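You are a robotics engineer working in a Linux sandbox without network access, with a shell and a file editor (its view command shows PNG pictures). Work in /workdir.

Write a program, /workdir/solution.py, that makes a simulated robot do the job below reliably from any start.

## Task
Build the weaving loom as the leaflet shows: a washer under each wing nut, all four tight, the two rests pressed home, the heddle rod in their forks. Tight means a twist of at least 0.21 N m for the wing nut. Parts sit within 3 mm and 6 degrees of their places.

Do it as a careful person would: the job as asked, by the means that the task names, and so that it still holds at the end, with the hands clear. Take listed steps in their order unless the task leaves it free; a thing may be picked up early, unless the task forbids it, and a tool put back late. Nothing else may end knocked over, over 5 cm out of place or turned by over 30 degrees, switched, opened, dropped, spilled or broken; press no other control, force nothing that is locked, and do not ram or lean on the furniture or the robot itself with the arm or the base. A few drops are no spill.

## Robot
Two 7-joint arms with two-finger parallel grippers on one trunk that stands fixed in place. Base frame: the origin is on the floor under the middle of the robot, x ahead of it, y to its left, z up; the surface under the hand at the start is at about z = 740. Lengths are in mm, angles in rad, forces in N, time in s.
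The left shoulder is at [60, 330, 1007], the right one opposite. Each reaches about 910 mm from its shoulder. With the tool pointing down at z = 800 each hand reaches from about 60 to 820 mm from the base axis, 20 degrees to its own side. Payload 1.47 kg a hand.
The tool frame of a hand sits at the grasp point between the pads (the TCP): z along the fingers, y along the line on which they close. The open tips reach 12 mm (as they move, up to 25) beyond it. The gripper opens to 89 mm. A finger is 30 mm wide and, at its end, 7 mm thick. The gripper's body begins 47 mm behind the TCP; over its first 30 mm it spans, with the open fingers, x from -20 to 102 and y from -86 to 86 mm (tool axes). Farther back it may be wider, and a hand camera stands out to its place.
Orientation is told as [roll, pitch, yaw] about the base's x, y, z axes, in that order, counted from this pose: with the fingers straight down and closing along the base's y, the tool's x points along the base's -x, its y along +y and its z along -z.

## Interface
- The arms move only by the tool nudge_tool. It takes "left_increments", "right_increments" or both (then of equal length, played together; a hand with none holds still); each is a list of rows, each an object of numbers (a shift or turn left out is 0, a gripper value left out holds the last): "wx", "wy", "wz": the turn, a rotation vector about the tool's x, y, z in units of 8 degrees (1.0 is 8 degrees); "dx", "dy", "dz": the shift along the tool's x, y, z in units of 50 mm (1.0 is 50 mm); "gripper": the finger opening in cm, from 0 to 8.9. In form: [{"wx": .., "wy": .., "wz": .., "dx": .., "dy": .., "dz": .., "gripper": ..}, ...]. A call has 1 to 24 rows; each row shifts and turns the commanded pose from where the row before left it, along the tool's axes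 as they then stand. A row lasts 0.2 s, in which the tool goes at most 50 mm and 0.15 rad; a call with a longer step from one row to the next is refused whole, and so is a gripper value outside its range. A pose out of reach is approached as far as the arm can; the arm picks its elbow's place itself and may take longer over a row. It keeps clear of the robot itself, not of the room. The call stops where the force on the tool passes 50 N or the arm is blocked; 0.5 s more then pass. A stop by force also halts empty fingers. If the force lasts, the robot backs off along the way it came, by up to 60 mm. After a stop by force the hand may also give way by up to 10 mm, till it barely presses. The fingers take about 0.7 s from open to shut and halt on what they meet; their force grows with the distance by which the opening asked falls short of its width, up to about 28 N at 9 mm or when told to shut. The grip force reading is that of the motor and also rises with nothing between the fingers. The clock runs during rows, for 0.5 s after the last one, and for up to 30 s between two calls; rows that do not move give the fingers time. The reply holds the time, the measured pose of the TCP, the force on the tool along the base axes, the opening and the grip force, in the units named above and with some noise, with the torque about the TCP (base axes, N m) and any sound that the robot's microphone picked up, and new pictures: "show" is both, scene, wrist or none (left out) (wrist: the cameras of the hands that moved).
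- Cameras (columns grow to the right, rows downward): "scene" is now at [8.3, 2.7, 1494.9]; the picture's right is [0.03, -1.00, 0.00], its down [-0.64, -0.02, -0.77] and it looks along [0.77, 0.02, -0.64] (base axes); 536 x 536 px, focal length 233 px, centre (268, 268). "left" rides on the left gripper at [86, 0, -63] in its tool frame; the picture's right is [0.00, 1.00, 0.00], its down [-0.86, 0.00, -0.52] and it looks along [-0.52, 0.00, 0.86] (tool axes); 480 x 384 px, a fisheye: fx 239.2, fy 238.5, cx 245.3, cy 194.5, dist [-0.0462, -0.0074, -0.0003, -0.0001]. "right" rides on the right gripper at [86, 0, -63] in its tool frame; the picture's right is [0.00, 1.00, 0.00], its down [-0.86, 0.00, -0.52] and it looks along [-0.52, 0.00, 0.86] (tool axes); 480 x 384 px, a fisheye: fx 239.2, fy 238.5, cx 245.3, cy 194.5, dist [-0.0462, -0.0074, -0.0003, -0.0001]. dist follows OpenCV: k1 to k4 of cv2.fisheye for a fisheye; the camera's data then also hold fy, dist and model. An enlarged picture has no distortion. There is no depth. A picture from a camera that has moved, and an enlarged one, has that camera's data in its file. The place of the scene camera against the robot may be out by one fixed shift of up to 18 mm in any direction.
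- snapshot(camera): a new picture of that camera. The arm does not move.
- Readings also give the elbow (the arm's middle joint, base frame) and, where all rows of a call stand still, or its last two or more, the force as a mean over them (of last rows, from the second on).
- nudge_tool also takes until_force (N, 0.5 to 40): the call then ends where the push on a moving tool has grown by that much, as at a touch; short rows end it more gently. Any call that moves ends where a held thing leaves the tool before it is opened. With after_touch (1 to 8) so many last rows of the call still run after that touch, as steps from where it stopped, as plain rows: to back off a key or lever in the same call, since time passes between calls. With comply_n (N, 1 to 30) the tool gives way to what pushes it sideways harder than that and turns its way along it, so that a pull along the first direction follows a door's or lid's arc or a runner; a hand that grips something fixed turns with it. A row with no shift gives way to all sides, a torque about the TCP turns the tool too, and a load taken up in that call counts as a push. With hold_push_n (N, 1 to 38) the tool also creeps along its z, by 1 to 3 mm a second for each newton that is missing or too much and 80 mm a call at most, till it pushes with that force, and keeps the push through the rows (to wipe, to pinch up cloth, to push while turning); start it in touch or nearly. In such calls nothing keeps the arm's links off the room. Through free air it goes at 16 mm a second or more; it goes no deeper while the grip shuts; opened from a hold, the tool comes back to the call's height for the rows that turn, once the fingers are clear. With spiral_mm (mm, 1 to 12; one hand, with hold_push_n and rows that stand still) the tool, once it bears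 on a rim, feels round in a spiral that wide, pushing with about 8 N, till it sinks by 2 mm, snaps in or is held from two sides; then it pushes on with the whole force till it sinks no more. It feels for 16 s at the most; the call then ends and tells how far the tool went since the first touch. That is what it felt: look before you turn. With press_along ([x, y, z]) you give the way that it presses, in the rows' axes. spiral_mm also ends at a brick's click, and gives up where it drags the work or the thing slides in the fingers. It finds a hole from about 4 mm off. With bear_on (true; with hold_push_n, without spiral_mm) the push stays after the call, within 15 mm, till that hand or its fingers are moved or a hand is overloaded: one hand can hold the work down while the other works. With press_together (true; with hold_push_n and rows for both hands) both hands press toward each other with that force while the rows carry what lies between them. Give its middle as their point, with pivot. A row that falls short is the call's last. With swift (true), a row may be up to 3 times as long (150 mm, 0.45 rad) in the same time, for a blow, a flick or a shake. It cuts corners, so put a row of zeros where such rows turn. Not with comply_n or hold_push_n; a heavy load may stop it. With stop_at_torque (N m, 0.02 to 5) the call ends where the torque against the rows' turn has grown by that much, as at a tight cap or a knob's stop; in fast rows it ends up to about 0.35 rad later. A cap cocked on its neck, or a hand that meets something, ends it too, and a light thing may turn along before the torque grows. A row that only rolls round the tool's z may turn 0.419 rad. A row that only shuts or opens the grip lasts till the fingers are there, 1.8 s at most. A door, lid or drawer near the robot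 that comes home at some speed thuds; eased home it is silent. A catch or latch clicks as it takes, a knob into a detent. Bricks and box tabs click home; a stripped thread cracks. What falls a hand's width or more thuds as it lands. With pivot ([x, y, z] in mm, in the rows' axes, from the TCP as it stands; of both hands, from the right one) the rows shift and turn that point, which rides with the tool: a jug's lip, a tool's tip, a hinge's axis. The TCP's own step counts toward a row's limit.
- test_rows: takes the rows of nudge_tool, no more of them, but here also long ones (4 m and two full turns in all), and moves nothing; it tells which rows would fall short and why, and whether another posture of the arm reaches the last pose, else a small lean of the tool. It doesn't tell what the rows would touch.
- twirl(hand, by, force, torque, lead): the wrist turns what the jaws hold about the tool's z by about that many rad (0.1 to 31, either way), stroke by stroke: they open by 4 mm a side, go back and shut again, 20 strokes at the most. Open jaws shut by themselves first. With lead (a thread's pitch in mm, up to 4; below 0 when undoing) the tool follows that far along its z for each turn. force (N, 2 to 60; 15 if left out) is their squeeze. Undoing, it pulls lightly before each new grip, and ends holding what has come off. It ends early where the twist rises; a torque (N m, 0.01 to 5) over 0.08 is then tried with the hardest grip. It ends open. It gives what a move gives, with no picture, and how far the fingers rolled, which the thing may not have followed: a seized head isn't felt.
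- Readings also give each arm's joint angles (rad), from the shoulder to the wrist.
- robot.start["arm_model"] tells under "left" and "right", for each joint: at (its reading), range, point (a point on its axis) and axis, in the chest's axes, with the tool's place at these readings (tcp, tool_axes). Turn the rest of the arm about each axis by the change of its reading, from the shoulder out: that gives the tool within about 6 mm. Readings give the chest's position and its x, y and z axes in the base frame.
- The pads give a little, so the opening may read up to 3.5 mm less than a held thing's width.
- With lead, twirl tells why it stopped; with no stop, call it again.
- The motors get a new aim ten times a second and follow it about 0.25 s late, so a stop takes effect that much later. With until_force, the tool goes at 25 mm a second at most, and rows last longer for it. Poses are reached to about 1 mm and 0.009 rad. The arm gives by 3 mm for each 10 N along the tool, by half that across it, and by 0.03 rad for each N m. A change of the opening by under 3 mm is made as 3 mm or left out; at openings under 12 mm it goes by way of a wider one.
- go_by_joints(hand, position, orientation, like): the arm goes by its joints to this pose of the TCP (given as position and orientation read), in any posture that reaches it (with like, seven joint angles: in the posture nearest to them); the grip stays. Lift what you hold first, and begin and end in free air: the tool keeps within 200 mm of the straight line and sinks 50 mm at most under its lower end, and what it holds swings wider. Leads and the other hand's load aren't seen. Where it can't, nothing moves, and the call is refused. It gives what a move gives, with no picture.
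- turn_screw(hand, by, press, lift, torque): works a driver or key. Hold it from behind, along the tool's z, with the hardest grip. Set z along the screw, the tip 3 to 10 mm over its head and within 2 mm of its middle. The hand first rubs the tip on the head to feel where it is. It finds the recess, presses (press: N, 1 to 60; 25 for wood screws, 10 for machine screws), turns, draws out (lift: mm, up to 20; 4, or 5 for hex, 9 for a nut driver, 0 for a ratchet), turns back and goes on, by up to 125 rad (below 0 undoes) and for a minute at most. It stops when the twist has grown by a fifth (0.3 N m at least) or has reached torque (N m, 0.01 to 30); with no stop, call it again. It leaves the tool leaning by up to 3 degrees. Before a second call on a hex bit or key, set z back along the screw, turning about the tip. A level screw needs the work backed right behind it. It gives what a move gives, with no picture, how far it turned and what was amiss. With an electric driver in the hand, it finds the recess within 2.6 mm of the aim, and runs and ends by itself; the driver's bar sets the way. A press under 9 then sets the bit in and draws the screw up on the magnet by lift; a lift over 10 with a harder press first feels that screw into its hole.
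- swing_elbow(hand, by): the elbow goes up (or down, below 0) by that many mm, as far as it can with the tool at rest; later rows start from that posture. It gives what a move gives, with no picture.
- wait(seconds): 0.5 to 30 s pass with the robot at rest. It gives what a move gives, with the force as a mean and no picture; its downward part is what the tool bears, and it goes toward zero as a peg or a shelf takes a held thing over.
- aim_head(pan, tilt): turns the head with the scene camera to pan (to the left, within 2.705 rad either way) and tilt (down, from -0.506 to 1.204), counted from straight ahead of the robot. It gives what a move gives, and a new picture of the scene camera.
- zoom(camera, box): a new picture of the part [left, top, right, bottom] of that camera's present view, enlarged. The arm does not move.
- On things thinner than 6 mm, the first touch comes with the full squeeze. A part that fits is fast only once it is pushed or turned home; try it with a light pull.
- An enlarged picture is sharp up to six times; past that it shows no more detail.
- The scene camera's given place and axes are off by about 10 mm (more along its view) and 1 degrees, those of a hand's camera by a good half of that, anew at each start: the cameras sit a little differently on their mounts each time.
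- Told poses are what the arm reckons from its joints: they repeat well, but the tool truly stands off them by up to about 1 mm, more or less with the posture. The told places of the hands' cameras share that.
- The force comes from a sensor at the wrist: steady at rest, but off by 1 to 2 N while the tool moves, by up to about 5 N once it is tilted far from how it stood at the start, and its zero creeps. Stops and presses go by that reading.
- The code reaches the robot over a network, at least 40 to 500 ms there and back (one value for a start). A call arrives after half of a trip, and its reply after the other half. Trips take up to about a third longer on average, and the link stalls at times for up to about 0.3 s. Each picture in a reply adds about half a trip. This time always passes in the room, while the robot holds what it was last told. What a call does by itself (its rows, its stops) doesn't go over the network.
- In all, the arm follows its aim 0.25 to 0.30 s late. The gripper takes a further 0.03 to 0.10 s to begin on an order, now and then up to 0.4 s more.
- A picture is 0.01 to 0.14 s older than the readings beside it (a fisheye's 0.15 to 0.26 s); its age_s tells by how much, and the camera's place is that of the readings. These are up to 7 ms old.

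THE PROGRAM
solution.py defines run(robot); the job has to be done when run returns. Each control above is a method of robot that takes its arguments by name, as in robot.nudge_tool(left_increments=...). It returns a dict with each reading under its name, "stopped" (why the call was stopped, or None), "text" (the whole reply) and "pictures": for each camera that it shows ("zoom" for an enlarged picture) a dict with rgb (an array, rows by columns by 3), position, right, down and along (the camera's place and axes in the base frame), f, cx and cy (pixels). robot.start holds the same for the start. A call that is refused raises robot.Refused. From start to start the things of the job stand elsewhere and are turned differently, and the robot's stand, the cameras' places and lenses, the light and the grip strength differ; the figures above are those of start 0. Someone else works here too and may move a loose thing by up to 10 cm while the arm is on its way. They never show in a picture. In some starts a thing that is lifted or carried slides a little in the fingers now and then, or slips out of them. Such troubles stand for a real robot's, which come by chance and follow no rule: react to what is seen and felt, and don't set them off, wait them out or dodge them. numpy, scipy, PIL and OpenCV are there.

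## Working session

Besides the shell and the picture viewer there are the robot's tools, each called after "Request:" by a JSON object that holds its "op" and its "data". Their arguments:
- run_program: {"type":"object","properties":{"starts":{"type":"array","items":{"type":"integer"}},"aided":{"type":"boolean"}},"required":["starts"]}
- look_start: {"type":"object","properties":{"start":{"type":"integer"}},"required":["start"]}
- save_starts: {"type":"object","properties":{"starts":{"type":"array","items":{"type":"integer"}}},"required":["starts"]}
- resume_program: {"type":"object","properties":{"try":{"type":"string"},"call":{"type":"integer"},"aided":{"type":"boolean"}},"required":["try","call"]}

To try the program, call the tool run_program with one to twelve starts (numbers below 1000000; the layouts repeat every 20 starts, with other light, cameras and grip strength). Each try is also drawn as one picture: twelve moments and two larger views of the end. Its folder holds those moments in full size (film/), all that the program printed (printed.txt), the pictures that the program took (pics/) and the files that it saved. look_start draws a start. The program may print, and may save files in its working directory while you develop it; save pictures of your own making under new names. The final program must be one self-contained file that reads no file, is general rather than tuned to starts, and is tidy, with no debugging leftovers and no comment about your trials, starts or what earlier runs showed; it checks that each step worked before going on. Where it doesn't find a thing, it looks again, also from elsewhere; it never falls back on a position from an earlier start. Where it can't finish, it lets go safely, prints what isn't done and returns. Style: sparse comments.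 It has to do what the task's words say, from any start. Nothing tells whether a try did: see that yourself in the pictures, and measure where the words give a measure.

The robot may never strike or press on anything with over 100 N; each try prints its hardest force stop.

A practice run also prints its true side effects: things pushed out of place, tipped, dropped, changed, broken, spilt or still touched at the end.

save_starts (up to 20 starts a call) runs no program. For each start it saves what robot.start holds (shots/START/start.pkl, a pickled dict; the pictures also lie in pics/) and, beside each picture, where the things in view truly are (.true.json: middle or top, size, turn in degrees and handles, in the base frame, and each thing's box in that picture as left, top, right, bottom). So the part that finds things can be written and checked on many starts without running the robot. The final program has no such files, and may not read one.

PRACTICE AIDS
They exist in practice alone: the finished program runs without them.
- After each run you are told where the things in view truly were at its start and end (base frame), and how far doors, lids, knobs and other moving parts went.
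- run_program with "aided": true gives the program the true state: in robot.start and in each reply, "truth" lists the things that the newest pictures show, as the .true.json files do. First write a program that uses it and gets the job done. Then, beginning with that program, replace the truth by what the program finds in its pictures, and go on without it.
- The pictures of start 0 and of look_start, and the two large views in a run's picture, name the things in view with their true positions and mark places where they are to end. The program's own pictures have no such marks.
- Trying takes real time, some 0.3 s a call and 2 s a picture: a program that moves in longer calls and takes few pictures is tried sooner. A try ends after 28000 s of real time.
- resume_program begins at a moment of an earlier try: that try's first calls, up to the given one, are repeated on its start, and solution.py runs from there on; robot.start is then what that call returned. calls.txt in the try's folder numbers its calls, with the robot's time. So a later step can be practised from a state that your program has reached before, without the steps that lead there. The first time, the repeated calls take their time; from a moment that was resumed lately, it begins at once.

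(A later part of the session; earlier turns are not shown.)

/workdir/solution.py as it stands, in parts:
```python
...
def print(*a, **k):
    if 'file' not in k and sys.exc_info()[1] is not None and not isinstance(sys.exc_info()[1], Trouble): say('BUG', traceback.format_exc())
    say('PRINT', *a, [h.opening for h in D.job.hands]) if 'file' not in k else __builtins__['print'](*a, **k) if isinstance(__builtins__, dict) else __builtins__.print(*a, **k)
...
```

Request:
{"op": "run_program", "data": {"starts": [968,969,970,971,972,973,974,975,320,329,333,336]}}

```text
start 968: the program ran to its end; ended at 684 s after 433 calls; force stops 1, the hardest at 50 N; side effects: none; picture: runs/036_start968/film.png
truly, at the start (base frame, mm): loom rail middle [647.0, 184.0, 773.0], turned 171.0 degrees; warp beam middle [609.0, 285.0, 761.0], turned 0.0 degrees; warp beam middle [580.0, 398.0, 761.0], turned 176.0 degrees; steel washer middle [519.0, -225.0, 758.0], turned -90.0 degrees; steel washer middle [579.0, -225.0, 758.0], turned -90.0 degrees; steel washer middle [639.0, -225.0, 758.0], turned -90.0 degrees; steel washer middle [699.0, -225.0, 758.0], turned -90.0 degrees; heddle rod middle [629.0, -167.0, 760.0], turned -90.0 degrees; heddle rest middle [657.0, -353.0, 776.0], turned 86.0 degrees; heddle rest middle [698.0, -386.0, 757.0], turned -47.0 degrees; wing nut middle [605.0, -385.0, 754.0], turned -9.0 degrees; wing nut middle [696.0, -328.0, 755.0], turned 107.0 degrees; wing nut middle [741.0, -341.0, 754.0], turned 156.0 degrees; wing nut middle [507.0, -430.0, 747.0], turned -141.0 degrees; loom rail middle [468.0, 23.0, 773.0], turned 160.0 degrees; work board middle [639.0, 20.0, 751.0], turned -90.0 degrees
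truly, at the end (base frame, mm): loom rail middle [676.0, 50.0, 773.0], turned 89.0 degrees; warp beam middle [583.0, -63.0, 781.0], turned -2.0 degrees; warp beam middle [587.0, 173.0, 781.0], turned 178.0 degrees; steel washer middle [519.0, -225.0, 758.0], turned -90.0 degrees; steel washer middle [579.0, -225.0, 758.0], turned -90.0 degrees; steel washer middle [639.0, -225.0, 758.0], turned -90.0 degrees; steel washer middle [450.0, 618.0, 741.0], turned -94.0 degrees; heddle rod middle [629.0, -167.0, 760.0], turned -90.0 degrees; heddle rest middle [657.0, -353.0, 776.0], turned 86.0 degrees; heddle rest middle [698.0, -386.0, 757.0], turned -47.0 degrees; wing nut middle [605.0, -385.0, 754.0], turned -9.0 degrees; wing nut middle [695.0, -327.0, 755.0], turned 107.0 degrees; wing nut middle [741.0, -341.0, 754.0], turned 156.0 degrees; wing nut middle [507.0, -430.0, 747.0], turned -141.0 degrees; loom rail middle [493.0, 58.0, 773.0], turned 89.0 degrees; pompom kit box middle [294.0, -759.0, 758.0], turned 3.0 degrees
CRASH RuntimeError: dev time limit

start 969: the program ran to its end; ended at 744 s after 504 calls; force stops 0; side effects: none; picture: runs/036_start969/film.png
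truly, at the start (base frame, mm): loom rail middle [812.0, 152.0, 773.0], turned -104.0 degrees; warp beam middle [659.0, 335.0, 761.0], turned 0.0 degrees; warp beam middle [637.0, 491.0, 761.0], turned 86.0 degrees; steel washer middle [569.0, -175.0, 758.0], turned -90.0 degrees; steel washer middle [629.0, -175.0, 758.0], turned -90.0 degrees; steel washer middle [689.0, -175.0, 758.0], turned -90.0 degrees; heddle rod middle [679.0, -117.0, 760.0], turned -90.0 degrees; heddle rest middle [593.0, -356.0, 757.0], turned 98.0 degrees; heddle rest middle [756.0, -355.0, 757.0], turned -24.0 degrees; wing nut middle [789.0, -232.0, 755.0], turned 36.0 degrees; wing nut middle [693.0, -347.0, 754.0], turned 163.0 degrees; wing nut middle [646.0, -293.0, 754.0], turned 0.0 degrees; wing nut middle [648.0, -216.0, 754.0], turned -59.0 degrees; loom rail middle [530.0, 43.0, 773.0], turned -179.0 degrees; work board middle [689.0, 70.0, 751.0], turned -90.0 degrees
truly, at the end (base frame, mm): loom rail middle [714.0, 48.0, 773.0], turned 90.0 degrees; warp beam middle [620.0, 166.0, 781.0], turned 0.0 degrees; warp beam middle [622.0, -69.0, 781.0], turned 180.0 degrees; steel washer middle [493.0, 145.0, 741.0], turned -95.0 degrees; steel washer middle [629.0, -175.0, 758.0], turned -90.0 degrees; steel washer middle [689.0, -175.0, 758.0], turned -90.0 degrees; heddle rod middle [679.0, -117.0, 760.0], turned -90.0 degrees; heddle rest middle [593.0, -356.0, 757.0], turned 98.0 degrees; heddle rest middle [756.0, -355.0, 757.0], turned -24.0 degrees; wing nut middle [788.0, -233.0, 755.0], turned 36.0 degrees; wing nut middle [693.0, -347.0, 754.0], turned 163.0 degrees; wing nut middle [646.0, -293.0, 754.0], turned 0.0 degrees; wing nut middle [648.0, -216.0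, 754.0], turned -59.0 degrees; loom rail middle [530.0, 50.0, 773.0], turned 91.0 degrees; work board middle [689.0, 70.0, 751.0], turned -90.0 degrees; pompom kit box middle [344.0, -709.0, 758.0], turned 3.0 degrees
CRASH RuntimeError: dev time limit

start 970: the program ran to its end; ended at 735 s after 512 calls; force stops 2, the hardest at 50 N; side effects: none; picture: runs/036_start970/film.png
truly, at the start (base frame, mm): loom rail middle [719.0, 199.0, 773.0], turned -115.0 degrees; warp beam middle [635.0, 471.0, 761.0], turned 177.0 degrees; warp beam middle [637.0, 589.0, 761.0], turned 152.0 degrees; steel washer middle [569.0, -75.0, 758.0], turned -90.0 degrees; steel washer middle [629.0, -75.0, 758.0], turned -90.0 degrees; heddle rod middle [679.0, -17.0, 760.0], turned -90.0 degrees; heddle rest middle [686.0, -263.0, 757.0], turned -48.0 degrees; heddle rest middle [585.0, -252.0, 757.0], turned 90.0 degrees; wing nut middle [756.0, -252.0, 754.0], turned -149.0 degrees; wing nut middle [606.0, -162.0, 754.0], turned 179.0 degrees; wing nut middle [607.0, -125.0, 754.0], turned 65.0 degrees; wing nut middle [653.0, -210.0, 754.0], turned 112.0 degrees; loom rail middle [538.0, 267.0, 773.0], turned -87.0 degrees; work board middle [689.0, 170.0, 751.0], turned -90.0 degrees
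truly, at the end (base frame, mm): loom rail middle [727.0, 240.0, 773.0], turned -90.0 degrees; warp beam middle [635.0, 360.0, 781.0], turned 178.0 degrees; warp beam middle [634.0, 123.0, 781.0], turned 179.0 degrees; steel washer middle [569.0, -75.0, 758.0], turned -90.0 degrees; steel washer middle [498.0, 738.0, 741.0], turned 94.0 degrees; heddle rod middle [679.0, -17.0, 760.0], turned -90.0 degrees; heddle rest middle [686.0, -263.0, 757.0], turned -48.0 degrees; heddle rest middle [585.0, -252.0, 757.0], turned 90.0 degrees; wing nut middle [756.0, -252.0, 754.0], turned -149.0 degrees; wing nut middle [606.0, -162.0, 754.0], turned 179.0 degrees; wing nut middle [607.0, -125.0, 754.0], turned 65.0 degrees; wing nut middle [653.0, -210.0, 754.0], turned 112.0 degrees; loom rail middle [543.0, 244.0, 773.0], turned -91.0 degrees; work board middle [689.0, 170.0, 751.0], turned -90.0 degrees; pompom kit box middle [344.0, -609.0, 758.0], turned 3.0 degrees; yarn skein middle [349.0, -699.0, 759.0], turned 4.0 degrees
CRASH RuntimeError: dev time limit

start 971: the program ran to its end; ended at 685 s after 445 calls; force stops 0; side effects: none; picture: runs/036_start971/film.png
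truly, at the start (base frame, mm): loom rail middle [692.0, 120.0, 773.0], turned -87.0 degrees; warp beam middle [659.0, 335.0, 761.0], turned 0.0 degrees; warp beam middle [612.0, 478.0, 761.0], turned -50.0 degrees; steel washer middle [569.0, -175.0, 758.0], turned -90.0 degrees; steel washer middle [629.0, -175.0, 758.0], turned -90.0 degrees; steel washer middle [689.0, -175.0, 758.0], turned -90.0 degrees; heddle rod middle [679.0, -117.0, 760.0], turned -90.0 degrees; heddle rest middle [559.0, -302.0, 776.0], turned 71.0 degrees; heddle rest middle [622.0, -253.0, 757.0], turned -109.0 degrees; wing nut middle [774.0, -268.0, 755.0], turned 172.0 degrees; wing nut middle [632.0, -367.0, 752.0], turned 101.0 degrees; wing nut middle [752.0, -316.0, 754.0], turned 131.0 degrees; wing nut middle [641.0, -301.0, 754.0], turned 4.0 degrees; loom rail middle [523.0, 66.0, 773.0], turned -115.0 degrees; work board middle [689.0, 70.0, 751.0], turned -90.0 degrees
truly, at the end (base frame, mm): loom rail middle [714.0, 50.0, 773.0], turned -90.0 degrees; warp beam middle [622.0, 169.0, 781.0], turned -1.0 degrees; warp beam middle [622.0, -67.0, 781.0], turned -1.0 degrees; steel washer middle [569.0, -175.0, 758.0], turned -90.0 degrees; steel washer middle [509.0, 623.0, 741.0], turned 110.0 degrees; steel washer middle [689.0, -175.0, 758.0], turned -90.0 degrees; heddle rod middle [679.0, -117.0, 760.0], turned -90.0 degrees; heddle rest middle [559.0, -302.0, 776.0], turned 71.0 degrees; heddle rest middle [622.0, -253.0, 757.0], turned -109.0 degrees; wing nut middle [773.0, -268.0, 755.0], turned 172.0 degrees; wing nut middle [632.0, -367.0, 752.0], turned 101.0 degrees; wing nut middle [752.0, -316.0, 754.0], turned 131.0 degrees; wing nut middle [641.0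, -301.0, 754.0], turned 4.0 degrees; loom rail middle [530.0, 53.0, 773.0], turned -90.0 degrees; pompom kit box middle [344.0, -709.0, 758.0], turned 3.0 degrees; yarn skein middle [349.0, -799.0, 759.0], turned 4.0 degrees
CRASH RuntimeError: dev time limit

start 972: the program ran to its end; ended at 595 s after 450 calls; force stops 0; side effects: none; picture: runs/036_start972/film.png
truly, at the start (base frame, mm): loom rail middle [639.0, 265.0, 773.0], turned 0.0 degrees; warp beam middle [641.0, 331.0, 761.0], turned 9.0 degrees; warp beam middle [564.0, 488.0, 761.0], turned 86.0 degrees; steel washer middle [519.0, -175.0, 758.0], turned -90.0 degrees; steel washer middle [579.0, -175.0, 758.0], turned -90.0 degrees; steel washer middle [639.0, -175.0, 758.0], turned -90.0 degrees; steel washer middle [699.0, -175.0, 758.0], turned -90.0 degrees; heddle rod middle [629.0, -117.0, 760.0], turned -90.0 degrees; heddle rest middle [523.0, -261.0, 757.0], turned 161.0 degrees; heddle rest middle [617.0, -352.0, 757.0], turned 58.0 degrees; wing nut middle [718.0, -269.0, 755.0], turned -125.0 degrees; wing nut middle [739.0, -209.0, 754.0], turned -133.0 degrees; wing nut middle [607.0, -294.0, 754.0], turned -101.0 degrees; wing nut middle [696.0, -357.0, 754.0], turned -126.0 degrees; loom rail middle [509.0, 65.0, 773.0], turned 123.0 degrees; work board middle [639.0, 70.0, 751.0], turned -90.0 degrees
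truly, at the end (base frame, mm): loom rail middle [679.0, 102.0, 773.0], turned -89.0 degrees; warp beam middle [588.0, -14.0, 781.0], turned -1.0 degrees; warp beam middle [584.0, 221.0, 781.0], turned 179.0 degrees; steel washer middle [677.0, 219.0, 786.0], turned 63.0 degrees; steel washer middle [491.0, 223.0, 786.0], turned -87.0 degrees; steel washer middle [639.0, -175.0, 758.0], turned -90.0 degrees; steel washer middle [681.0, -16.0, 786.0], turned -84.0 degrees; heddle rod middle [629.0, -117.0, 760.0], turned -90.0 degrees; heddle rest middle [523.0, -261.0, 757.0], turned 161.0 degrees; heddle rest middle [617.0, -352.0, 757.0], turned 58.0 degrees; wing nut middle [718.0, -269.0, 755.0], turned -125.0 degrees; wing nut middle [739.0, -209.0, 754.0], turned -133.0 degrees; wing nut middle [607.0, -294.0, 754.0], turned -101.0 degrees; wing nut middle [696.0, -357.0, 754.0], turned -126.0 degrees; loom rail middle [493.0, 105.0, 773.0], turned 91.0 degrees; work board middle [639.0, 70.0, 751.0], turned -90.0 degrees
CRASH RuntimeError: dev time limit

start 973: the program ran to its end; ended at 580 s after 402 calls; force stops 2, the hardest at 50 N; side effects: none; picture: runs/036_start973/film.png
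truly, at the start (base frame, mm): loom rail middle [691.0, 191.0, 773.0], turned -128.0 degrees; warp beam middle [587.0, 414.0, 761.0], turned -19.0 degrees; warp beam middle [628.0, 533.0, 761.0], turned 13.0 degrees; steel washer middle [519.0, -75.0, 758.0], turned -90.0 degrees; steel washer middle [579.0, -75.0, 758.0], turned -90.0 degrees; steel washer middle [639.0, -75.0, 758.0], turned -90.0 degrees; heddle rod middle [629.0, -17.0, 760.0], turned -90.0 degrees; heddle rest middle [589.0, -231.0, 757.0], turned 167.0 degrees; heddle rest middle [630.0, -253.0, 757.0], turned 66.0 degrees; wing nut middle [493.0, -192.0, 754.0], turned -93.0 degrees; wing nut middle [715.0, -229.0, 754.0], turned -119.0 degrees; wing nut middle [741.0, -168.0, 754.0], turned -36.0 degrees; wing nut middle [499.0, -237.0, 754.0], turned -41.0 degrees; loom rail middle [501.0, 200.0, 773.0], turned 102.0 degrees; work board middle [639.0, 170.0, 751.0], turned -90.0 degrees
truly, at the end (base frame, mm): loom rail middle [678.0, 200.0, 773.0], turned 89.0 degrees; warp beam middle [584.0, 83.0, 781.0], turned -1.0 degrees; warp beam middle [588.0, 319.0, 781.0], turned -1.0 degrees; steel washer middle [474.0, 267.0, 758.0], turned -91.0 degrees; steel washer middle [680.0, 317.0, 786.0], turned -83.0 degrees; steel washer middle [639.0, -75.0, 758.0], turned -90.0 degrees; heddle rod middle [629.0, -17.0, 760.0], turned -90.0 degrees; heddle rest middle [589.0, -231.0, 757.0], turned 167.0 degrees; heddle rest middle [630.0, -253.0, 757.0], turned 66.0 degrees; wing nut middle [493.0, -192.0, 754.0], turned -93.0 degrees; wing nut middle [715.0, -229.0, 754.0], turned -119.0 degrees; wing nut middle [741.0, -168.0, 754.0], turned -36.0 degrees; wing nut middle [499.0, -237.0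, 754.0], turned -41.0 degrees; loom rail middle [495.0, 204.0, 773.0], turned 89.0 degrees; work board middle [639.0, 170.0, 751.0], turned -90.0 degrees; pompom kit box middle [294.0, -609.0, 758.0], turned 3.0 degrees
CRASH RuntimeError: dev time limit

start 974: the program ran to its end; ended at 624 s after 411 calls; force stops 0; side effects: loom washer0 is still touched; picture: runs/036_start974/film.png
truly, at the start (base frame, mm): loom rail middle [677.0, 62.0, 773.0], turned -80.0 degrees; warp beam middle [609.0, 235.0, 761.0], turned 0.0 degrees; warp beam middle [657.0, 372.0, 761.0], turned -32.0 degrees; steel washer middle [519.0, -275.0, 758.0], turned -90.0 degrees; steel washer middle [579.0, -275.0, 758.0], turned -90.0 degrees; steel washer middle [639.0, -275.0, 758.0], turned -90.0 degrees; steel washer middle [699.0, -275.0, 758.0], turned -90.0 degrees; heddle rod middle [629.0, -217.0, 760.0], turned -90.0 degrees; heddle rest middle [529.0, -458.0, 757.0], turned 5.0 degrees; heddle rest middle [590.0, -413.0, 757.0], turned 156.0 degrees; wing nut middle [744.0, -389.0, 755.0], turned -37.0 degrees; wing nut middle [573.0, -325.0, 754.0], turned -162.0 degrees; wing nut middle [678.0, -325.0, 754.0], turned -124.0 degrees; wing nut middle [692.0, -434.0, 754.0], turned 49.0 degrees; loom rail middle [481.0, 32.0, 773.0], turned -26.0 degrees; work board middle [639.0, -30.0, 751.0], turned -90.0 degrees
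truly, at the end (base frame, mm): loom rail middle [677.0, -1.0, 773.0], turned -90.0 degrees; warp beam middle [586.0, 117.0, 781.0], turned -1.0 degrees; warp beam middle [585.0, -118.0, 781.0], turned 0.0 degrees; steel washer middle [494.0, -117.0, 790.0], turned -71.0 degrees; steel washer middle [678.0, 117.0, 786.0], turned -56.0 degrees; steel washer middle [676.0, -118.0, 786.0], turned -69.0 degrees; steel washer middle [494.0, 119.0, 786.0], turned -83.0 degrees; heddle rod middle [629.0, -217.0, 760.0], turned -90.0 degrees; heddle rest middle [529.0, -458.0, 757.0], turned 5.0 degrees; heddle rest middle [590.0, -413.0, 757.0], turned 156.0 degrees; wing nut middle [744.0, -389.0, 755.0], turned -37.0 degrees; wing nut middle [573.0, -325.0, 754.0], turned -162.0 degrees; wing nut middle [678.0, -325.0, 754.0], turned -124.0 degrees; wing nut middle [692.0, -434.0, 754.0], turned 49.0 degrees; loom rail middle [493.0, 1.0, 773.0], turned -90.0 degrees; work board middle [639.0, -30.0, 751.0], turned -90.0 degrees
CRASH RuntimeError: dev time limit

start 975: the program ran to its end; ended at 583 s after 400 calls; force stops 0; side effects: none; picture: runs/036_start975/film.png
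truly, at the start (base frame, mm): loom rail middle [719.0, 211.0, 773.0], turned 110.0 degrees; warp beam middle [643.0, 435.0, 761.0], turned -4.0 degrees; warp beam middle [563.0, 574.0, 761.0], turned 166.0 degrees; steel washer middle [519.0, -75.0, 758.0], turned -90.0 degrees; steel washer middle [579.0, -75.0, 758.0], turned -90.0 degrees; heddle rod middle [629.0, -17.0, 760.0], turned -90.0 degrees; heddle rest middle [645.0, -258.0, 757.0], turned -113.0 degrees; heddle rest middle [742.0, -214.0, 757.0], turned 0.0 degrees; wing nut middle [540.0, -265.0, 753.0], turned 31.0 degrees; wing nut middle [707.0, -118.0, 754.0], turned 3.0 degrees; wing nut middle [507.0, -155.0, 754.0], turned -118.0 degrees; wing nut middle [682.0, -176.0, 754.0], turned -20.0 degrees; loom rail middle [465.0, 78.0, 773.0], turned -18.0 degrees; work board middle [639.0, 170.0, 751.0], turned -90.0 degrees
truly, at the end (base frame, mm): loom rail middle [676.0, 202.0, 773.0], turned 90.0 degrees; warp beam middle [584.0, 324.0, 781.0], turned -2.0 degrees; warp beam middle [584.0, 87.0, 781.0], turned 178.0 degrees; steel washer middle [493.0, 326.0, 786.0], turned -149.0 degrees; heddle rod middle [629.0, -17.0, 760.0], turned -90.0 degrees; heddle rest middle [645.0, -258.0, 757.0], turned -113.0 degrees; heddle rest middle [742.0, -214.0, 757.0], turned 0.0 degrees; wing nut middle [540.0, -265.0, 753.0], turned 31.0 degrees; wing nut middle [507.0, -155.0, 754.0], turned -118.0 degrees; wing nut middle [682.0, -176.0, 754.0], turned -20.0 degrees; loom rail middle [492.0, 207.0, 773.0], turned -90.0 degrees; pompom kit box middle [294.0, -609.0, 758.0], turned 3.0 degrees; work board middle [639.0, 170.0, 751.0], turned -90.0 degrees; label feeder middle [535.0, -664.0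, 777.0], turned -90.0 degrees; yarn skein middle [299.0, -699.0, 759.0], turned 4.0 degrees; pin tin middle [429.0, -789.0, 757.0], turned -90.0 degrees
left:

start 320: the program ran to its end; ended at 614 s after 382 calls; force stops 0; side effects: none; picture: runs/036_start320/film.png
truly, at the start (base frame, mm): loom rail middle [660.0, 229.0, 773.0], turned 11.0 degrees; warp beam middle [659.0, 385.0, 761.0], turned 0.0 degrees; warp beam middle [706.0, 442.0, 761.0], turned -178.0 degrees; steel washer middle [569.0, -125.0, 758.0], turned -90.0 degrees; steel washer middle [629.0, -125.0, 758.0], turned -90.0 degrees; heddle rod middle [679.0, -67.0, 760.0], turned -90.0 degrees; heddle rest middle [765.0, -304.0, 757.0], turned 51.0 degrees; heddle rest middle [793.0, -139.0, 757.0], turned -25.0 degrees; wing nut middle [741.0, -238.0, 755.0], turned -52.0 degrees; wing nut middle [627.0, -328.0, 748.0], turned -5.0 degrees; wing nut middle [691.0, -229.0, 754.0], turned 126.0 degrees; wing nut middle [738.0, -177.0, 754.0], turned -174.0 degrees; loom rail middle [594.0, 55.0, 773.0], turned 33.0 degrees; work board middle [689.0, 120.0, 751.0], turned -90.0 degrees
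truly, at the end (base frame, mm): loom rail middle [536.0, 216.0, 773.0], turned 90.0 degrees; warp beam middle [627.0, 333.0, 781.0], turned 0.0 degrees; warp beam middle [628.0, 98.0, 781.0], turned 179.0 degrees; steel washer middle [719.0, 333.0, 786.0], turned -83.0 degrees; steel washer middle [535.0, 335.0, 786.0], turned -89.0 degrees; heddle rod middle [679.0, -67.0, 760.0], turned -90.0 degrees; heddle rest middle [765.0, -304.0, 757.0], turned 51.0 degrees; heddle rest middle [793.0, -139.0, 757.0], turned -25.0 degrees; wing nut middle [719.0, 333.0, 801.0], turned -73.0 degrees; wing nut middle [627.0, -329.0, 748.0], turned -5.0 degrees; wing nut middle [691.0, -229.0, 754.0], turned 126.0 degrees; wing nut middle [738.0, -177.0, 754.0], turned -174.0 degrees; loom rail middle [719.0, 215.0, 773.0], turned 90.0 degrees; work board middle [689.0, 120.0, 751.0], turned -90.0 degrees; pompom kit box middle [344.0, -659.0, 758.0], turned 3.0 degrees; blue baby t-shirt middle [982.0, 469.0, 778.0], its own corners (two of the hem, then the upper outer ends) [[935.0, 429.0, 746.0], [963.0, 445.0, 746.0], [1062.0, 417.0, 750.0], [944.0, 559.0, 745.0]], the middle of its top edge [1062.0, 511.0, 751.0], 23% lying open
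CRASH RuntimeError: dev time limit

start 329: the program ran to its end; ended at 626 s after 456 calls; force stops 0; side effects: none; picture: runs/036_start329/film.png
truly, at the start (base frame, mm): loom rail middle [812.0, 152.0, 773.0], turned -104.0 degrees; warp beam middle [659.0, 335.0, 761.0], turned 0.0 degrees; warp beam middle [637.0, 491.0, 761.0], turned 86.0 degrees; steel washer middle [569.0, -175.0, 758.0], turned -90.0 degrees; steel washer middle [629.0, -175.0, 758.0], turned -90.0 degrees; steel washer middle [689.0, -175.0, 758.0], turned -90.0 degrees; steel washer middle [749.0, -175.0, 758.0], turned -90.0 degrees; heddle rod middle [679.0, -117.0, 760.0], turned -90.0 degrees; heddle rest middle [593.0, -356.0, 757.0], turned 98.0 degrees; heddle rest middle [756.0, -355.0, 757.0], turned -24.0 degrees; wing nut middle [789.0, -232.0, 755.0], turned 36.0 degrees; wing nut middle [693.0, -347.0, 754.0], turned 163.0 degrees; wing nut middle [646.0, -293.0, 754.0], turned 0.0 degrees; wing nut middle [648.0, -216.0, 754.0], turned -59.0 degrees; loom rail middle [530.0, 43.0, 773.0], turned -179.0 degrees; work board middle [689.0, 70.0, 751.0], turned -90.0 degrees
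truly, at the end (base frame, mm): loom rail middle [533.0, 212.0, 773.0], turned -90.0 degrees; warp beam middle [625.0, 327.0, 781.0], turned 179.0 degrees; warp beam middle [626.0, 91.0, 781.0], turned 179.0 degrees; steel washer middle [717.0, 326.0, 786.0], turned -83.0 degrees; steel washer middle [532.0, 330.0, 786.0], turned 64.0 degrees; steel washer middle [534.0, 94.0, 786.0], turned -83.0 degrees; steel washer middle [719.0, 89.0, 786.0], turned -54.0 degrees; heddle rod middle [679.0, -117.0, 760.0], turned -90.0 degrees; heddle rest middle [593.0, -356.0, 757.0], turned 98.0 degrees; heddle rest middle [756.0, -355.0, 757.0], turned -24.0 degrees; wing nut middle [788.0, -233.0, 755.0], turned 36.0 degrees; wing nut middle [693.0, -347.0, 754.0], turned 163.0 degrees; wing nut middle [646.0, -293.0, 754.0], turned 0.0 degrees; wing nut middle [648.0, -216.0, 754.0], turned -59.0 degrees; loom rail middle [718.0, 208.0, 773.0], turned -89.0 degrees; work board middle [689.0, 70.0, 751.0], turned -90.0 degrees
CRASH RuntimeError: dev time limit

start 333: the program ran to its end; ended at 598 s after 354 calls; force stops 0; side effects: none; picture: runs/036_start333/film.png
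truly, at the start (base frame, mm): loom rail middle [691.0, 191.0, 773.0], turned -128.0 degrees; warp beam middle [587.0, 414.0, 761.0], turned -19.0 degrees; warp beam middle [628.0, 533.0, 761.0], turned 13.0 degrees; steel washer middle [519.0, -75.0, 758.0], turned -90.0 degrees; steel washer middle [579.0, -75.0, 758.0], turned -90.0 degrees; steel washer middle [639.0, -75.0, 758.0], turned -90.0 degrees; heddle rod middle [629.0, -17.0, 760.0], turned -90.0 degrees; heddle rest middle [589.0, -231.0, 757.0], turned 167.0 degrees; heddle rest middle [630.0, -253.0, 757.0], turned 66.0 degrees; wing nut middle [493.0, -192.0, 754.0], turned -93.0 degrees; wing nut middle [715.0, -229.0, 754.0], turned -119.0 degrees; wing nut middle [741.0, -168.0, 754.0], turned -36.0 degrees; wing nut middle [499.0, -237.0, 754.0], turned -41.0 degrees; loom rail middle [501.0, 200.0, 773.0], turned 102.0 degrees; work board middle [639.0, 170.0, 751.0], turned -90.0 degrees
truly, at the end (base frame, mm): loom rail middle [677.0, 206.0, 773.0], turned -90.0 degrees; warp beam middle [585.0, 91.0, 781.0], turned -2.0 degrees; warp beam middle [586.0, 327.0, 781.0], turned -2.0 degrees; steel washer middle [494.0, 329.0, 786.0], turned -88.0 degrees; steel washer middle [677.0, 323.0, 786.0], turned -84.0 degrees; steel washer middle [677.0, 88.0, 786.0], turned -96.0 degrees; steel washer middle [494.0, 93.0, 786.0], turned -84.0 degrees; heddle rod middle [629.0, -17.0, 760.0], turned -90.0 degrees; heddle rest middle [589.0, -231.0, 757.0], turned 167.0 degrees; heddle rest middle [630.0, -253.0, 757.0], turned 66.0 degrees; wing nut middle [493.0, -192.0, 754.0], turned -93.0 degrees; wing nut middle [328.0, 14.0, 749.0], turned -147.0 degrees; wing nut middle [741.0, -168.0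, 754.0], turned -36.0 degrees; wing nut middle [499.0, -237.0, 754.0], turned -41.0 degrees; loom rail middle [494.0, 211.0, 773.0], turned 90.0 degrees; work board middle [639.0, 170.0, 751.0], turned -90.0 degrees
CRASH RuntimeError: dev time limit

start 336: the program ran to its end; ended at 537 s after 389 calls; force stops 1, the hardest at 50 N; side effects: loom nut0 is still touched; picture: runs/036_start336/film.png
truly, at the start (base frame, mm): loom rail middle [687.0, 41.0, 773.0], turned -89.0 degrees; warp beam middle [609.0, 285.0, 761.0], turned 0.0 degrees; warp beam middle [646.0, 435.0, 761.0], turned 93.0 degrees; steel washer middle [519.0, -225.0, 758.0], turned -90.0 degrees; heddle rod middle [629.0, -167.0, 760.0], turned -90.0 degrees; heddle rest middle [515.0, -325.0, 757.0], turned 86.0 degrees; heddle rest middle [679.0, -322.0, 757.0], turned 150.0 degrees; wing nut middle [607.0, -407.0, 755.0], turned -48.0 degrees; wing nut middle [609.0, -295.0, 754.0], turned 29.0 degrees; wing nut middle [672.0, -409.0, 754.0], turned 84.0 degrees; loom rail middle [489.0, 114.0, 773.0], turned -159.0 degrees; work board middle [639.0, 20.0, 751.0], turned -90.0 degrees
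truly, at the end (base frame, mm): loom rail middle [674.0, 55.0, 773.0], turned -90.0 degrees; warp beam middle [584.0, 175.0, 781.0], turned -1.0 degrees; warp beam middle [582.0, -61.0, 781.0], turned -1.0 degrees; steel washer middle [675.0, 173.0, 786.0], turned -97.0 degrees; steel washer middle [491.0, -60.0, 786.0], turned -85.0 degrees; heddle rod middle [629.0, -167.0, 760.0], turned -90.0 degrees; heddle rest middle [515.0, -325.0, 757.0], turned 86.0 degrees; heddle rest middle [679.0, -322.0, 757.0], turned 150.0 degrees; wing nut middle [675.0, 173.0, 798.0], turned -90.0 degrees; wing nut middle [609.0, -295.0, 754.0], turned 29.0 degrees; wing nut middle [672.0, -409.0, 754.0], turned 84.0 degrees; loom rail middle [491.0, 58.0, 773.0], turned 90.0 degrees; work board middle [639.0, 20.0, 751.0], turned -90.0 degrees; leaflet middle [922.0, 20.0, 873.0], turned -90.0 degrees; blue baby t-shirt middle [932.0, 369.0, 778.0], its own corners (two of the hem, then the upper outer ends) [[885.0, 329.0, 746.0], [914.0, 345.0, 746.0], [1012.0, 317.0, 750.0], [894.0, 459.0, 745.0]], the middle of its top edge [1012.0, 411.0, 751.0], 23% lying open; sewing tub middle [929.0, 380.0, 775.0], turned -90.0 degrees
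CRASH RuntimeError: dev time limit
```

```bash
cd /workdir && cat final.py && python3 final.py && python3 -m py_compile solution.py && wc solution.py && python3 -c "import solution; print(solution.run)" && grep -nE "say\(|\bD\.|open\(|pickle|truth|dev\.log|TIME_CAP|os\.environ" solution.py | head -20
```

```text
import re
HEAD = '''"""Builds the weaving loom: rails, beams, washers, wing nuts, rests and heddle rod, in the leaflet's order.

Parts are found by their colours and measured by fitting their edges in enlarged pictures of the hand cameras.
Lengths are in mm and angles in rad; a pose is a 4 x 4 matrix in the base frame.
"""
from collections import Counter, namedtuple
from copy import copy
from functools import lru_cache
from itertools import chain, islice, product

import cv2
import numpy as np
from numpy.lib.stride_tricks import sliding_window_view
from scipy.spatial import ConvexHull, cKDTree
from scipy.spatial.transform import Rotation as Rot
'''
TITLES = dict(geom='Geometry and edge fitting', parts='The hand, the board and the parts', see='Finding things by colour', bench='The bench',
              hand='Arms and hands', plan='Planning grips and strokes', work='Handling things', job='The job')
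out = HEAD
for name, title in TITLES.items():
    body = re.sub(r'(?m)^(from \S+ import .*|import .*)\n', '', open(name + '.py').read()).strip('\n')
    out += f'\n\n# {title}\n\n{body}\n'
open('solution.py', 'w').write(out)
  2675  16878 134178 solution.py
<function run at 0x7f3ea26f0360>
```

```bash
cd /workdir && ls -la && cat mk.sh && diff -rq bak_r4 . | grep -v "^Only"; for d in runs/036_start*; do echo "== $d"; grep -nE "Traceback|Error" $d/dev.log $d/printed.txt | head -3; done
```

```text
total 680
drwxr-xr-x  14 agent agent   4096 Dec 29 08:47 .
drwxr-xr-x  22 root  root    4096 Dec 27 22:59 ..
drwxr-xr-x   2 agent agent   4096 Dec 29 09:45 __pycache__
drwxr-xr-x   2 agent agent   4096 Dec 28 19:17 bak_r1
drwxr-xr-x   2 agent agent   4096 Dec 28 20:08 bak_r2
drwxr-xr-x   2 agent agent   4096 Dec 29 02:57 bak_r3
drwxr-xr-x   2 agent agent   4096 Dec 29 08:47 bak_r4
-rw-r--r--   1 agent agent   3175 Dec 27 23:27 base.py
-rw-r--r--   1 agent agent  14373 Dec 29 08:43 bench.py
-rwxr-xr-x   1 agent agent    154 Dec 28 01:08 build.sh
-rw-r--r--   1 agent agent   1501 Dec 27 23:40 cal1.py
-rw-r--r--   1 agent agent   1579 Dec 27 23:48 cal2.py
-rw-r--r--   1 agent agent    776 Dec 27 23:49 cal3.py
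-rw-r--r--   1 agent agent   1512 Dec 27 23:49 cal4.py
-rw-r--r--   1 agent agent   1558 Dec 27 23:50 cal5.py
-rw-r--r--   1 agent agent  12408 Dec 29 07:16 dev.py
-rw-r--r--   1 agent agent   3666 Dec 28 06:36 devfit.py
-rw-r--r--   1 agent agent   1523 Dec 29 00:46 devview.py
-rw-r--r--   1 agent agent   7036 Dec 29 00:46 dry.py
-rw-r--r--   1 agent agent    239 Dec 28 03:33 ed.py
-rwxr-xr-x   1 agent agent    198 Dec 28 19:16 ev
-rw-r--r--   1 agent agent   1135 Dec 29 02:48 final.py
-rw-r--r--   1 agent agent   1382 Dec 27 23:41 fing.py
-rw-r--r--   1 agent agent   2271 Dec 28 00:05 fit_nut.py
-rw-r--r--   1 agent agent   2336 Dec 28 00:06 fit_rest.py
-rw-r--r--   1 agent agent  13595 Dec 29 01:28 geom.py
-rw-r--r--   1 agent agent  17629 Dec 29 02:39 hand.py
-rw-r--r--   1 agent agent  34234 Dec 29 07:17 job.py
-rw-r--r--   1 agent agent   1263 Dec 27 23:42 kin.py
-rwxr-xr-x   1 agent agent    262 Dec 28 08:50 lf
-rwxr-xr-x   1 agent agent    251 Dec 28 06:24 lg
-rwxr-xr-x   1 agent agent    240 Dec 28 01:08 mk.sh
-rw-r--r--   1 agent agent    753 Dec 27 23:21 mont.py
drwxr-xr-x   2 agent agent   4096 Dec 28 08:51 old
drwxr-xr-x   2 agent agent   4096 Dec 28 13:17 old26
-rw-r--r--   1 agent agent   1449 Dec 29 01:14 p_way.py
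-rw-r--r--   1 agent agent   5606 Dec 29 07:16 parts.py
drwxr-xr-x   2 agent agent   4096 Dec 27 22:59 pics
-rw-r--r--   1 agent agent  22024 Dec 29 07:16 plan.py
-rw-r--r--   1 agent agent   6097 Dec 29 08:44 prog.py
-rw-r--r--   1 agent agent   6214 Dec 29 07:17 prog_flat.py
-rw-r--r--   1 agent agent    221 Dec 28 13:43 prog_r.py
-rw-r--r--   1 agent agent   3146 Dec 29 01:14 prog_trials.py
-rw-r--r--   1 agent agent   2881 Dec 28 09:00 prog_w.py
-rw-r--r--   1 agent agent   1818 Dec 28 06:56 prog_x.py
-rw-r--r--   1 agent agent   2399 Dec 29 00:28 prog_y.py
drwxr-xr-x 201 agent agent   4096 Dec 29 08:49 runs
-rw-r--r--   1 agent agent   6708 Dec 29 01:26 see.py
drwxr-xr-x  26 agent agent   4096 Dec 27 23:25 shots
-rw-r--r--   1 agent agent    661 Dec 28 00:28 showlog.py
-rw-r--r--   1 agent agent 134178 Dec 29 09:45 solution.py
drwxr-xr-x   3 agent agent   4096 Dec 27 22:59 start0
-rw-r--r--   1 agent agent   1541 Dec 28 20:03 t_257.py
-rw-r--r--   1 agent agent    531 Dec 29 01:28 t_278.py
-rw-r--r--   1 agent agent    627 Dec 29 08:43 t_963.py
-rw-r--r--   1 agent agent    241 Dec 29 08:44 t_963b.py
-rw-r--r--   1 agent agent    935 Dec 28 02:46 t_arm.py
-rw-r--r--   1 agent agent   1412 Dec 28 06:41 t_aud.py
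-rw-r--r--   1 agent agent    969 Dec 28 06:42 t_aud2.py
-rw-r--r--   1 agent agent    783 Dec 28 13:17 t_board.py
-rw-r--r--   1 agent agent    639 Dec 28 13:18 t_board2.py
-rw-r--r--   1 agent agent   1100 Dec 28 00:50 t_cal.py
-rw-r--r--   1 agent agent    708 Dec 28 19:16 t_clasp.py
-rw-r--r--   1 agent agent   2056 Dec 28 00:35 t_col.py
-rw-r--r--   1 agent agent    814 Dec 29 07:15 t_cw.py
-rw-r--r--   1 agent agent    664 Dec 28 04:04 t_d.py
-rw-r--r--   1 agent agent    789 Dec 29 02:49 t_dbg.py
-rw-r--r--   1 agent agent   2363 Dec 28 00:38 t_det.py
-rw-r--r--   1 agent agent    518 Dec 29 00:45 t_front.py
-rw-r--r--   1 agent agent   1016 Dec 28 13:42 t_gauge.py
-rw-r--r--   1 agent agent   1300 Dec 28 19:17 t_held.py
-rw-r--r--   1 agent agent    969 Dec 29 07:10 t_hw.py
-rw-r--r--   1 agent agent   1602 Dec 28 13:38 t_loc.py
-rw-r--r--   1 agent agent   1565 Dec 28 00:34 t_mos.py
-rw-r--r--   1 agent agent    772 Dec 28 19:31 t_near.py
-rw-r--r--   1 agent agent    749 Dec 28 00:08 t_nut.py
-rw-r--r--   1 agent agent    924 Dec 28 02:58 t_pin.py
-rw-r--r--   1 agent agent   1650 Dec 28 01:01 t_plan.py
-rw-r--r--   1 agent agent    462 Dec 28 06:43 t_prof.py
-rw-r--r--   1 agent agent   1002 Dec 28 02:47 t_ref.py
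-rw-r--r--   1 agent agent   1568 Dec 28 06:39 t_refit.py
-rw-r--r--   1 agent agent   1442 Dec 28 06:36 t_reg.py
-rw-r--r--   1 agent agent    314 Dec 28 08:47 t_rest.sh
-rw-r--r--   1 agent agent    636 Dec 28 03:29 t_roll.py
-rw-r--r--   1 agent agent    948 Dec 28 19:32 t_room.py
-rw-r--r--   1 agent agent   1120 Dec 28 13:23 t_route.py
-rw-r--r--   1 agent agent    866 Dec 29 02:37 t_rub.py
-rw-r--r--   1 agent agent    647 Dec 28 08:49 t_shear.py
-rw-r--r--   1 agent agent    291 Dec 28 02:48 t_show.py
-rw-r--r--   1 agent agent   1919 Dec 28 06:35 t_sight.py
-rw-r--r--   1 agent agent   1178 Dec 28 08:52 t_st.py
-rw-r--r--   1 agent agent    720 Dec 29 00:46 t_tab.py
-rw-r--r--   1 agent agent   1174 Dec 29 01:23 t_wash.py
-rw-r--r--   1 agent agent   2758 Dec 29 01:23 t_wash2.py
-rw-r--r--   1 agent agent    792 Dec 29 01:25 t_wash3.py
-rw-r--r--   1 agent agent   1169 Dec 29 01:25 t_wash4.py
-rw-r--r--   1 agent agent   1041 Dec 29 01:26 t_wash5.py
-rw-r--r--   1 agent agent    898 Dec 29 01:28 t_wash6.py
-rw-r--r--   1 agent agent   2245 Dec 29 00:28 t_way.py
drwxr-xr-x   4 agent agent   4096 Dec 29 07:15 tmp
-rw-r--r--   1 agent agent  19666 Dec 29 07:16 work.py
#!/bin/bash
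./build.sh geom.py parts.py see.py bench.py hand.py plan.py work.py job.py dev.py ${1:-prog.py} && python3 -m py_compile solution.py && (python3 -m pyflakes solution.py 2>/dev/null | grep -v 'redefinition\|imported but' | head)
== runs/036_start320
runs/036_start320/dev.log:154: 613.8 #383 Traceback (most recent call last):
runs/036_start320/dev.log:193:    if now() > D.limit or time.time() - D.t0 > D.real: raise RuntimeError('dev time limit')
runs/036_start320/dev.log:195:RuntimeError: dev time limit
== runs/036_start329
runs/036_start329/dev.log:176: 625.5 #457 Traceback (most recent call last):
runs/036_start329/dev.log:212:    if now() > D.limit or time.time() - D.t0 > D.real: raise RuntimeError('dev time limit')
runs/036_start329/dev.log:214:RuntimeError: dev time limit
== runs/036_start333
runs/036_start333/dev.log:147: 597.8 #355 Traceback (most recent call last):
runs/036_start333/dev.log:187:    if now() > D.limit or time.time() - D.t0 > D.real: raise RuntimeError('dev time limit')
runs/036_start333/dev.log:189:RuntimeError: dev time limit
== runs/036_start336
runs/036_start336/dev.log:153: 536.9 #390 Traceback (most recent call last):
runs/036_start336/dev.log:192:    if now() > D.limit or time.time() - D.t0 > D.real: raise RuntimeError('dev time limit')
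runs/036_start336/dev.log:194:RuntimeError: dev time limit
== runs/036_start968
runs/036_start968/dev.log:187: 684.3 #434 Traceback (most recent call last):
runs/036_start968/dev.log:237:    if now() > D.limit or time.time() - D.t0 > D.real: raise RuntimeError('dev time limit')
runs/036_start968/dev.log:239:RuntimeError: dev time limit
== runs/036_start969
runs/036_start969/dev.log:215: 743.5 #505 Traceback (most recent call last):
runs/036_start969/dev.log:261:    if now() > D.limit or time.time() - D.t0 > D.real: raise RuntimeError('dev time limit')
runs/036_start969/dev.log:263:RuntimeError: dev time limit
== runs/036_start970
runs/036_start970/dev.log:241: 734.8 #513 Traceback (most recent call last):
runs/036_start970/dev.log:259:Traceback (most recent call last):
runs/036_start970/dev.log:311:    if now() > D.limit or time.time() - D.t0 > D.real: raise RuntimeError('dev time limit')
== runs/036_start971
runs/036_start971/dev.log:189: 685.0 #446 Traceback (most recent call last):
runs/036_start971/dev.log:244:    if now() > D.limit or time.time() - D.t0 > D.real: raise RuntimeError('dev time limit')
runs/036_start971/dev.log:246:RuntimeError: dev time limit
== runs/036_start972
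runs/036_start972/dev.log:199: 594.7 #451 Traceback (most recent call last):
runs/036_start972/dev.log:246:    if now() > D.limit or time.time() - D.t0 > D.real: raise RuntimeError('dev time limit')
runs/036_start972/dev.log:248:RuntimeError: dev time limit
== runs/036_start973
runs/036_start973/dev.log:182: 579.7 #403 Traceback (most recent call last):
runs/036_start973/dev.log:230:    if now() > D.limit or time.time() - D.t0 > D.real: raise RuntimeError('dev time limit')
runs/036_start973/dev.log:232:RuntimeError: dev time limit
== runs/036_start974
runs/036_start974/dev.log:158: 624.0 #412 Traceback (most recent call last):
runs/036_start974/dev.log:193:    if now() > D.limit or time.time() - D.t0 > D.real: raise RuntimeError('dev time limit')
runs/036_start974/dev.log:195:RuntimeError: dev time limit
== runs/036_start975
```

```bash
cd /workdir && sed -n 225,262p runs/036_start970/dev.log | cut -c1-200; ./mk.sh; timeout 150 python3 dry.py "[10]" 2>&1 | tail -15; python3 final.py && python3 -m py_compile solution.py
```

```text
 709.1 #507      <rail [543.4 243.5 749.6] yaw 89.5 tilt 0.0> True
 709.1 #507      <rail [727.1 238.8 749.6] yaw 89.6 tilt 0.0> True
 709.1 #507      <beam [636.2 359.1 769.6] yaw 178.5 tilt 0.0> True
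 709.1 #507      <beam [634.3 123.1 769.6] yaw 178.5 tilt 0.0> True
 709.1 #507      <heddle rod [679.2 -17.  760.2] yaw 0.1 tilt 0.1> False
 709.1 #507      <wing nut [ 759.3 -256.5  763. ] yaw 42.0 tilt 116.1> False
 709.1 #507      <wing nut [ 600.9 -121.3  759.5] yaw -113.7 tilt 115.0> False
 709.1 #507      <wing nut [ 646.1 -212.6  757.8] yaw -67.6 tilt 114.7> False
 709.1 #507      <wing nut [ 606.8 -170.   759.4] yaw -3.6 tilt 108.3> False
 709.1 #507      <rest [ 696.7 -254.   757. ] yaw 131.1 tilt 89.4> False
 709.1 #507      <rest [ 572.9 -251.9  757. ] yaw -89.9 tilt 89.7> False
 709.1 #507 STEP put_washer 0 r3053
 709.1 #507 first_carry .. .. .. -> (None True) 4.4s
 730.6 #510 flat v193 [499.5 737.  740.8] d [0. 0. 0.] edge 0.0 board [0. 0.] met 0.97
 730.6 #510 slide_frame 45
 730.6 #510  slide <beam [636.2 359.1 769.6] yaw 178.5 tilt 0.0> [ 0.3 45.   0. ]
 734.8 #513 Traceback (most recent call last):
  File "solution.py", line 2359, in fetch_washer
    carry = self.fetch(washer, any_way(self.stud_tops()[corner] - 6 * UP), suits=lambda t: t in strays or not strays)
  File "solution.py", line 2947, in <lambda>
    j.fetch = lambda kind, goals, **k: fetch(kind, goals, suits=lambda t: not flats(j) or t in flats(j)) if kind is washer else fetch(kind, goals, **k)
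                                       ~~~~~^^^^^^^^^^^^^^^^^^^^^^^^^^^^^^^^^^^^^^^^^^^^^^^^^^^^^^^^^^^^
  File "solution.py", line 1957, in fetch
    self.find_flat(self.stand_over(flat[0].middle, 140), flat[0])
    ~~~~~~~~~~~~~~^^^^^^^^^^^^^^^^^^^^^^^^^^^^^^^^^^^^^^^^^^^^^^^
  File "solution.py", line 2724, in _flat
    try: return _flat0(s, h, t)
                ~~~~~~^^^^^^^^^
  File "solution.py", line 1902, in find_flat
    raise Lost('a washer is not where it was')
<run_path>.Lost: a washer is not where it was

During handling of the above exception, another exception occurred:

Traceback (most recent call last):
  File "solution.py", line 2836, in run
    try: main(Counting(robot))
         ~~~~^^^^^^^^^^^^^^^^^
left: 
10: t 1291 cpu 33 jumps 102 clasp:21 pushed:1 PRINT:4
```

```bash
cd /workdir && grep -nE "#" solution.py | cut -c1-170 | head -60; echo; tail -75 solution.py
```

```text
18:# Geometry and edge fitting
349:# The hand, the board and the parts
472:# Finding things by colour
612:# The bench
877:# Arms and hands
1242:# Planning grips and strokes
1602:# Handling things
1993:# The job
2001:LEAD = 4.0  # screwing on the first nut draws the near rail to the right, so it is laid this much to the left

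        count, tight = self.stage
        if len(self.bench.all(rail, built=True)) == 2:
            if self.checked is None or (self.checked != self.stage and (count in (2, 8, 9, 12, len(PLACES)) and tight in (0, 4) or tight == 1)):
                yield 'check the frame', self.check
            elif self.checked == self.stage and (self.askew() or self.astray()):
                yield 'square the frame', self.square
        for end in range(2):
            if not self.mounted(beam, end):
                yield f'lay beam {end + 1}', self.lay_beam, end
        for corner in (0, 2, 1, 3):
            if not self.mounted(washer, corner):
                yield f'put on washer {corner + 1}', self.put_washer, corner
        for corner in range(4):
            if not self.mounted(nut, corner):
                yield f'screw on wing nut {corner + 1}', self.start_nut, corner
            elif not self.mounted(nut, corner).fast:
                yield f'tighten wing nut {corner + 1}', self.screw_on, corner
        for side in range(2):
            if not self.mounted(rest, side):
                yield f'set in rest {side + 1}', self.put_rest, side
            elif not self.mounted(rest, side).fast:
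                yield f'press home rest {side + 1}', self.press_rest, side
        if not self.mounted(rod, 0):
            yield 'lay the heddle rod in the forks', self.put_rod

    def free_hands(self):
        for hand in self.hands:
            if hand.load and not hand.load.built:
                self.put_back(hand)
            elif hand.opening < 85:
                hand.load = None
                hand.grip(max(hand.opening + 5, AROUND_NUT * (hand.opening < 12)))
            if hand.pose[2, 3] < SWING_Z:
                self.rise(hand, 50)

    def build(self):
        """Does step after step; after a mishap it puts down what it holds and looks at everything anew."""
        tries, mishaps, upset = Counter(), Counter(), False
        while True:
            words, step, *arguments = next(self.undone(), (None, None))
            count = self.site is not None and len(self.built())
            tries[words, upset, count] += 1
            if step is None or tries[words, upset, count] > 12 or self.state['time_s'] > PATIENCE_S:
                return
            self.strictness = max(1 - 0.1 * mishaps[count], 0.6)
            try:
                if upset:
                    self.free_hands()
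                    if self.site is not None:
                        self.survey()
                else:
                    step(*arguments)
                upset = False
            except MISHAPS as trouble:
                print(f'{words}: {trouble}')
                mishaps[count] += 1
                upset = True

    def withdraw(self):
        for _ in range(3):
            try:
                self.free_hands()
                for hand in self.busy:
                    self.park(hand)
                return
            except MISHAPS as trouble:
                print(trouble)


def run(robot):
    loom = Loom(robot)
    loom.build()
    loom.withdraw()
    left = [words for words, *_ in loom.undone()]
    print('Not done: ' + ', '.join(left) if left else 'The loom is built.')
```

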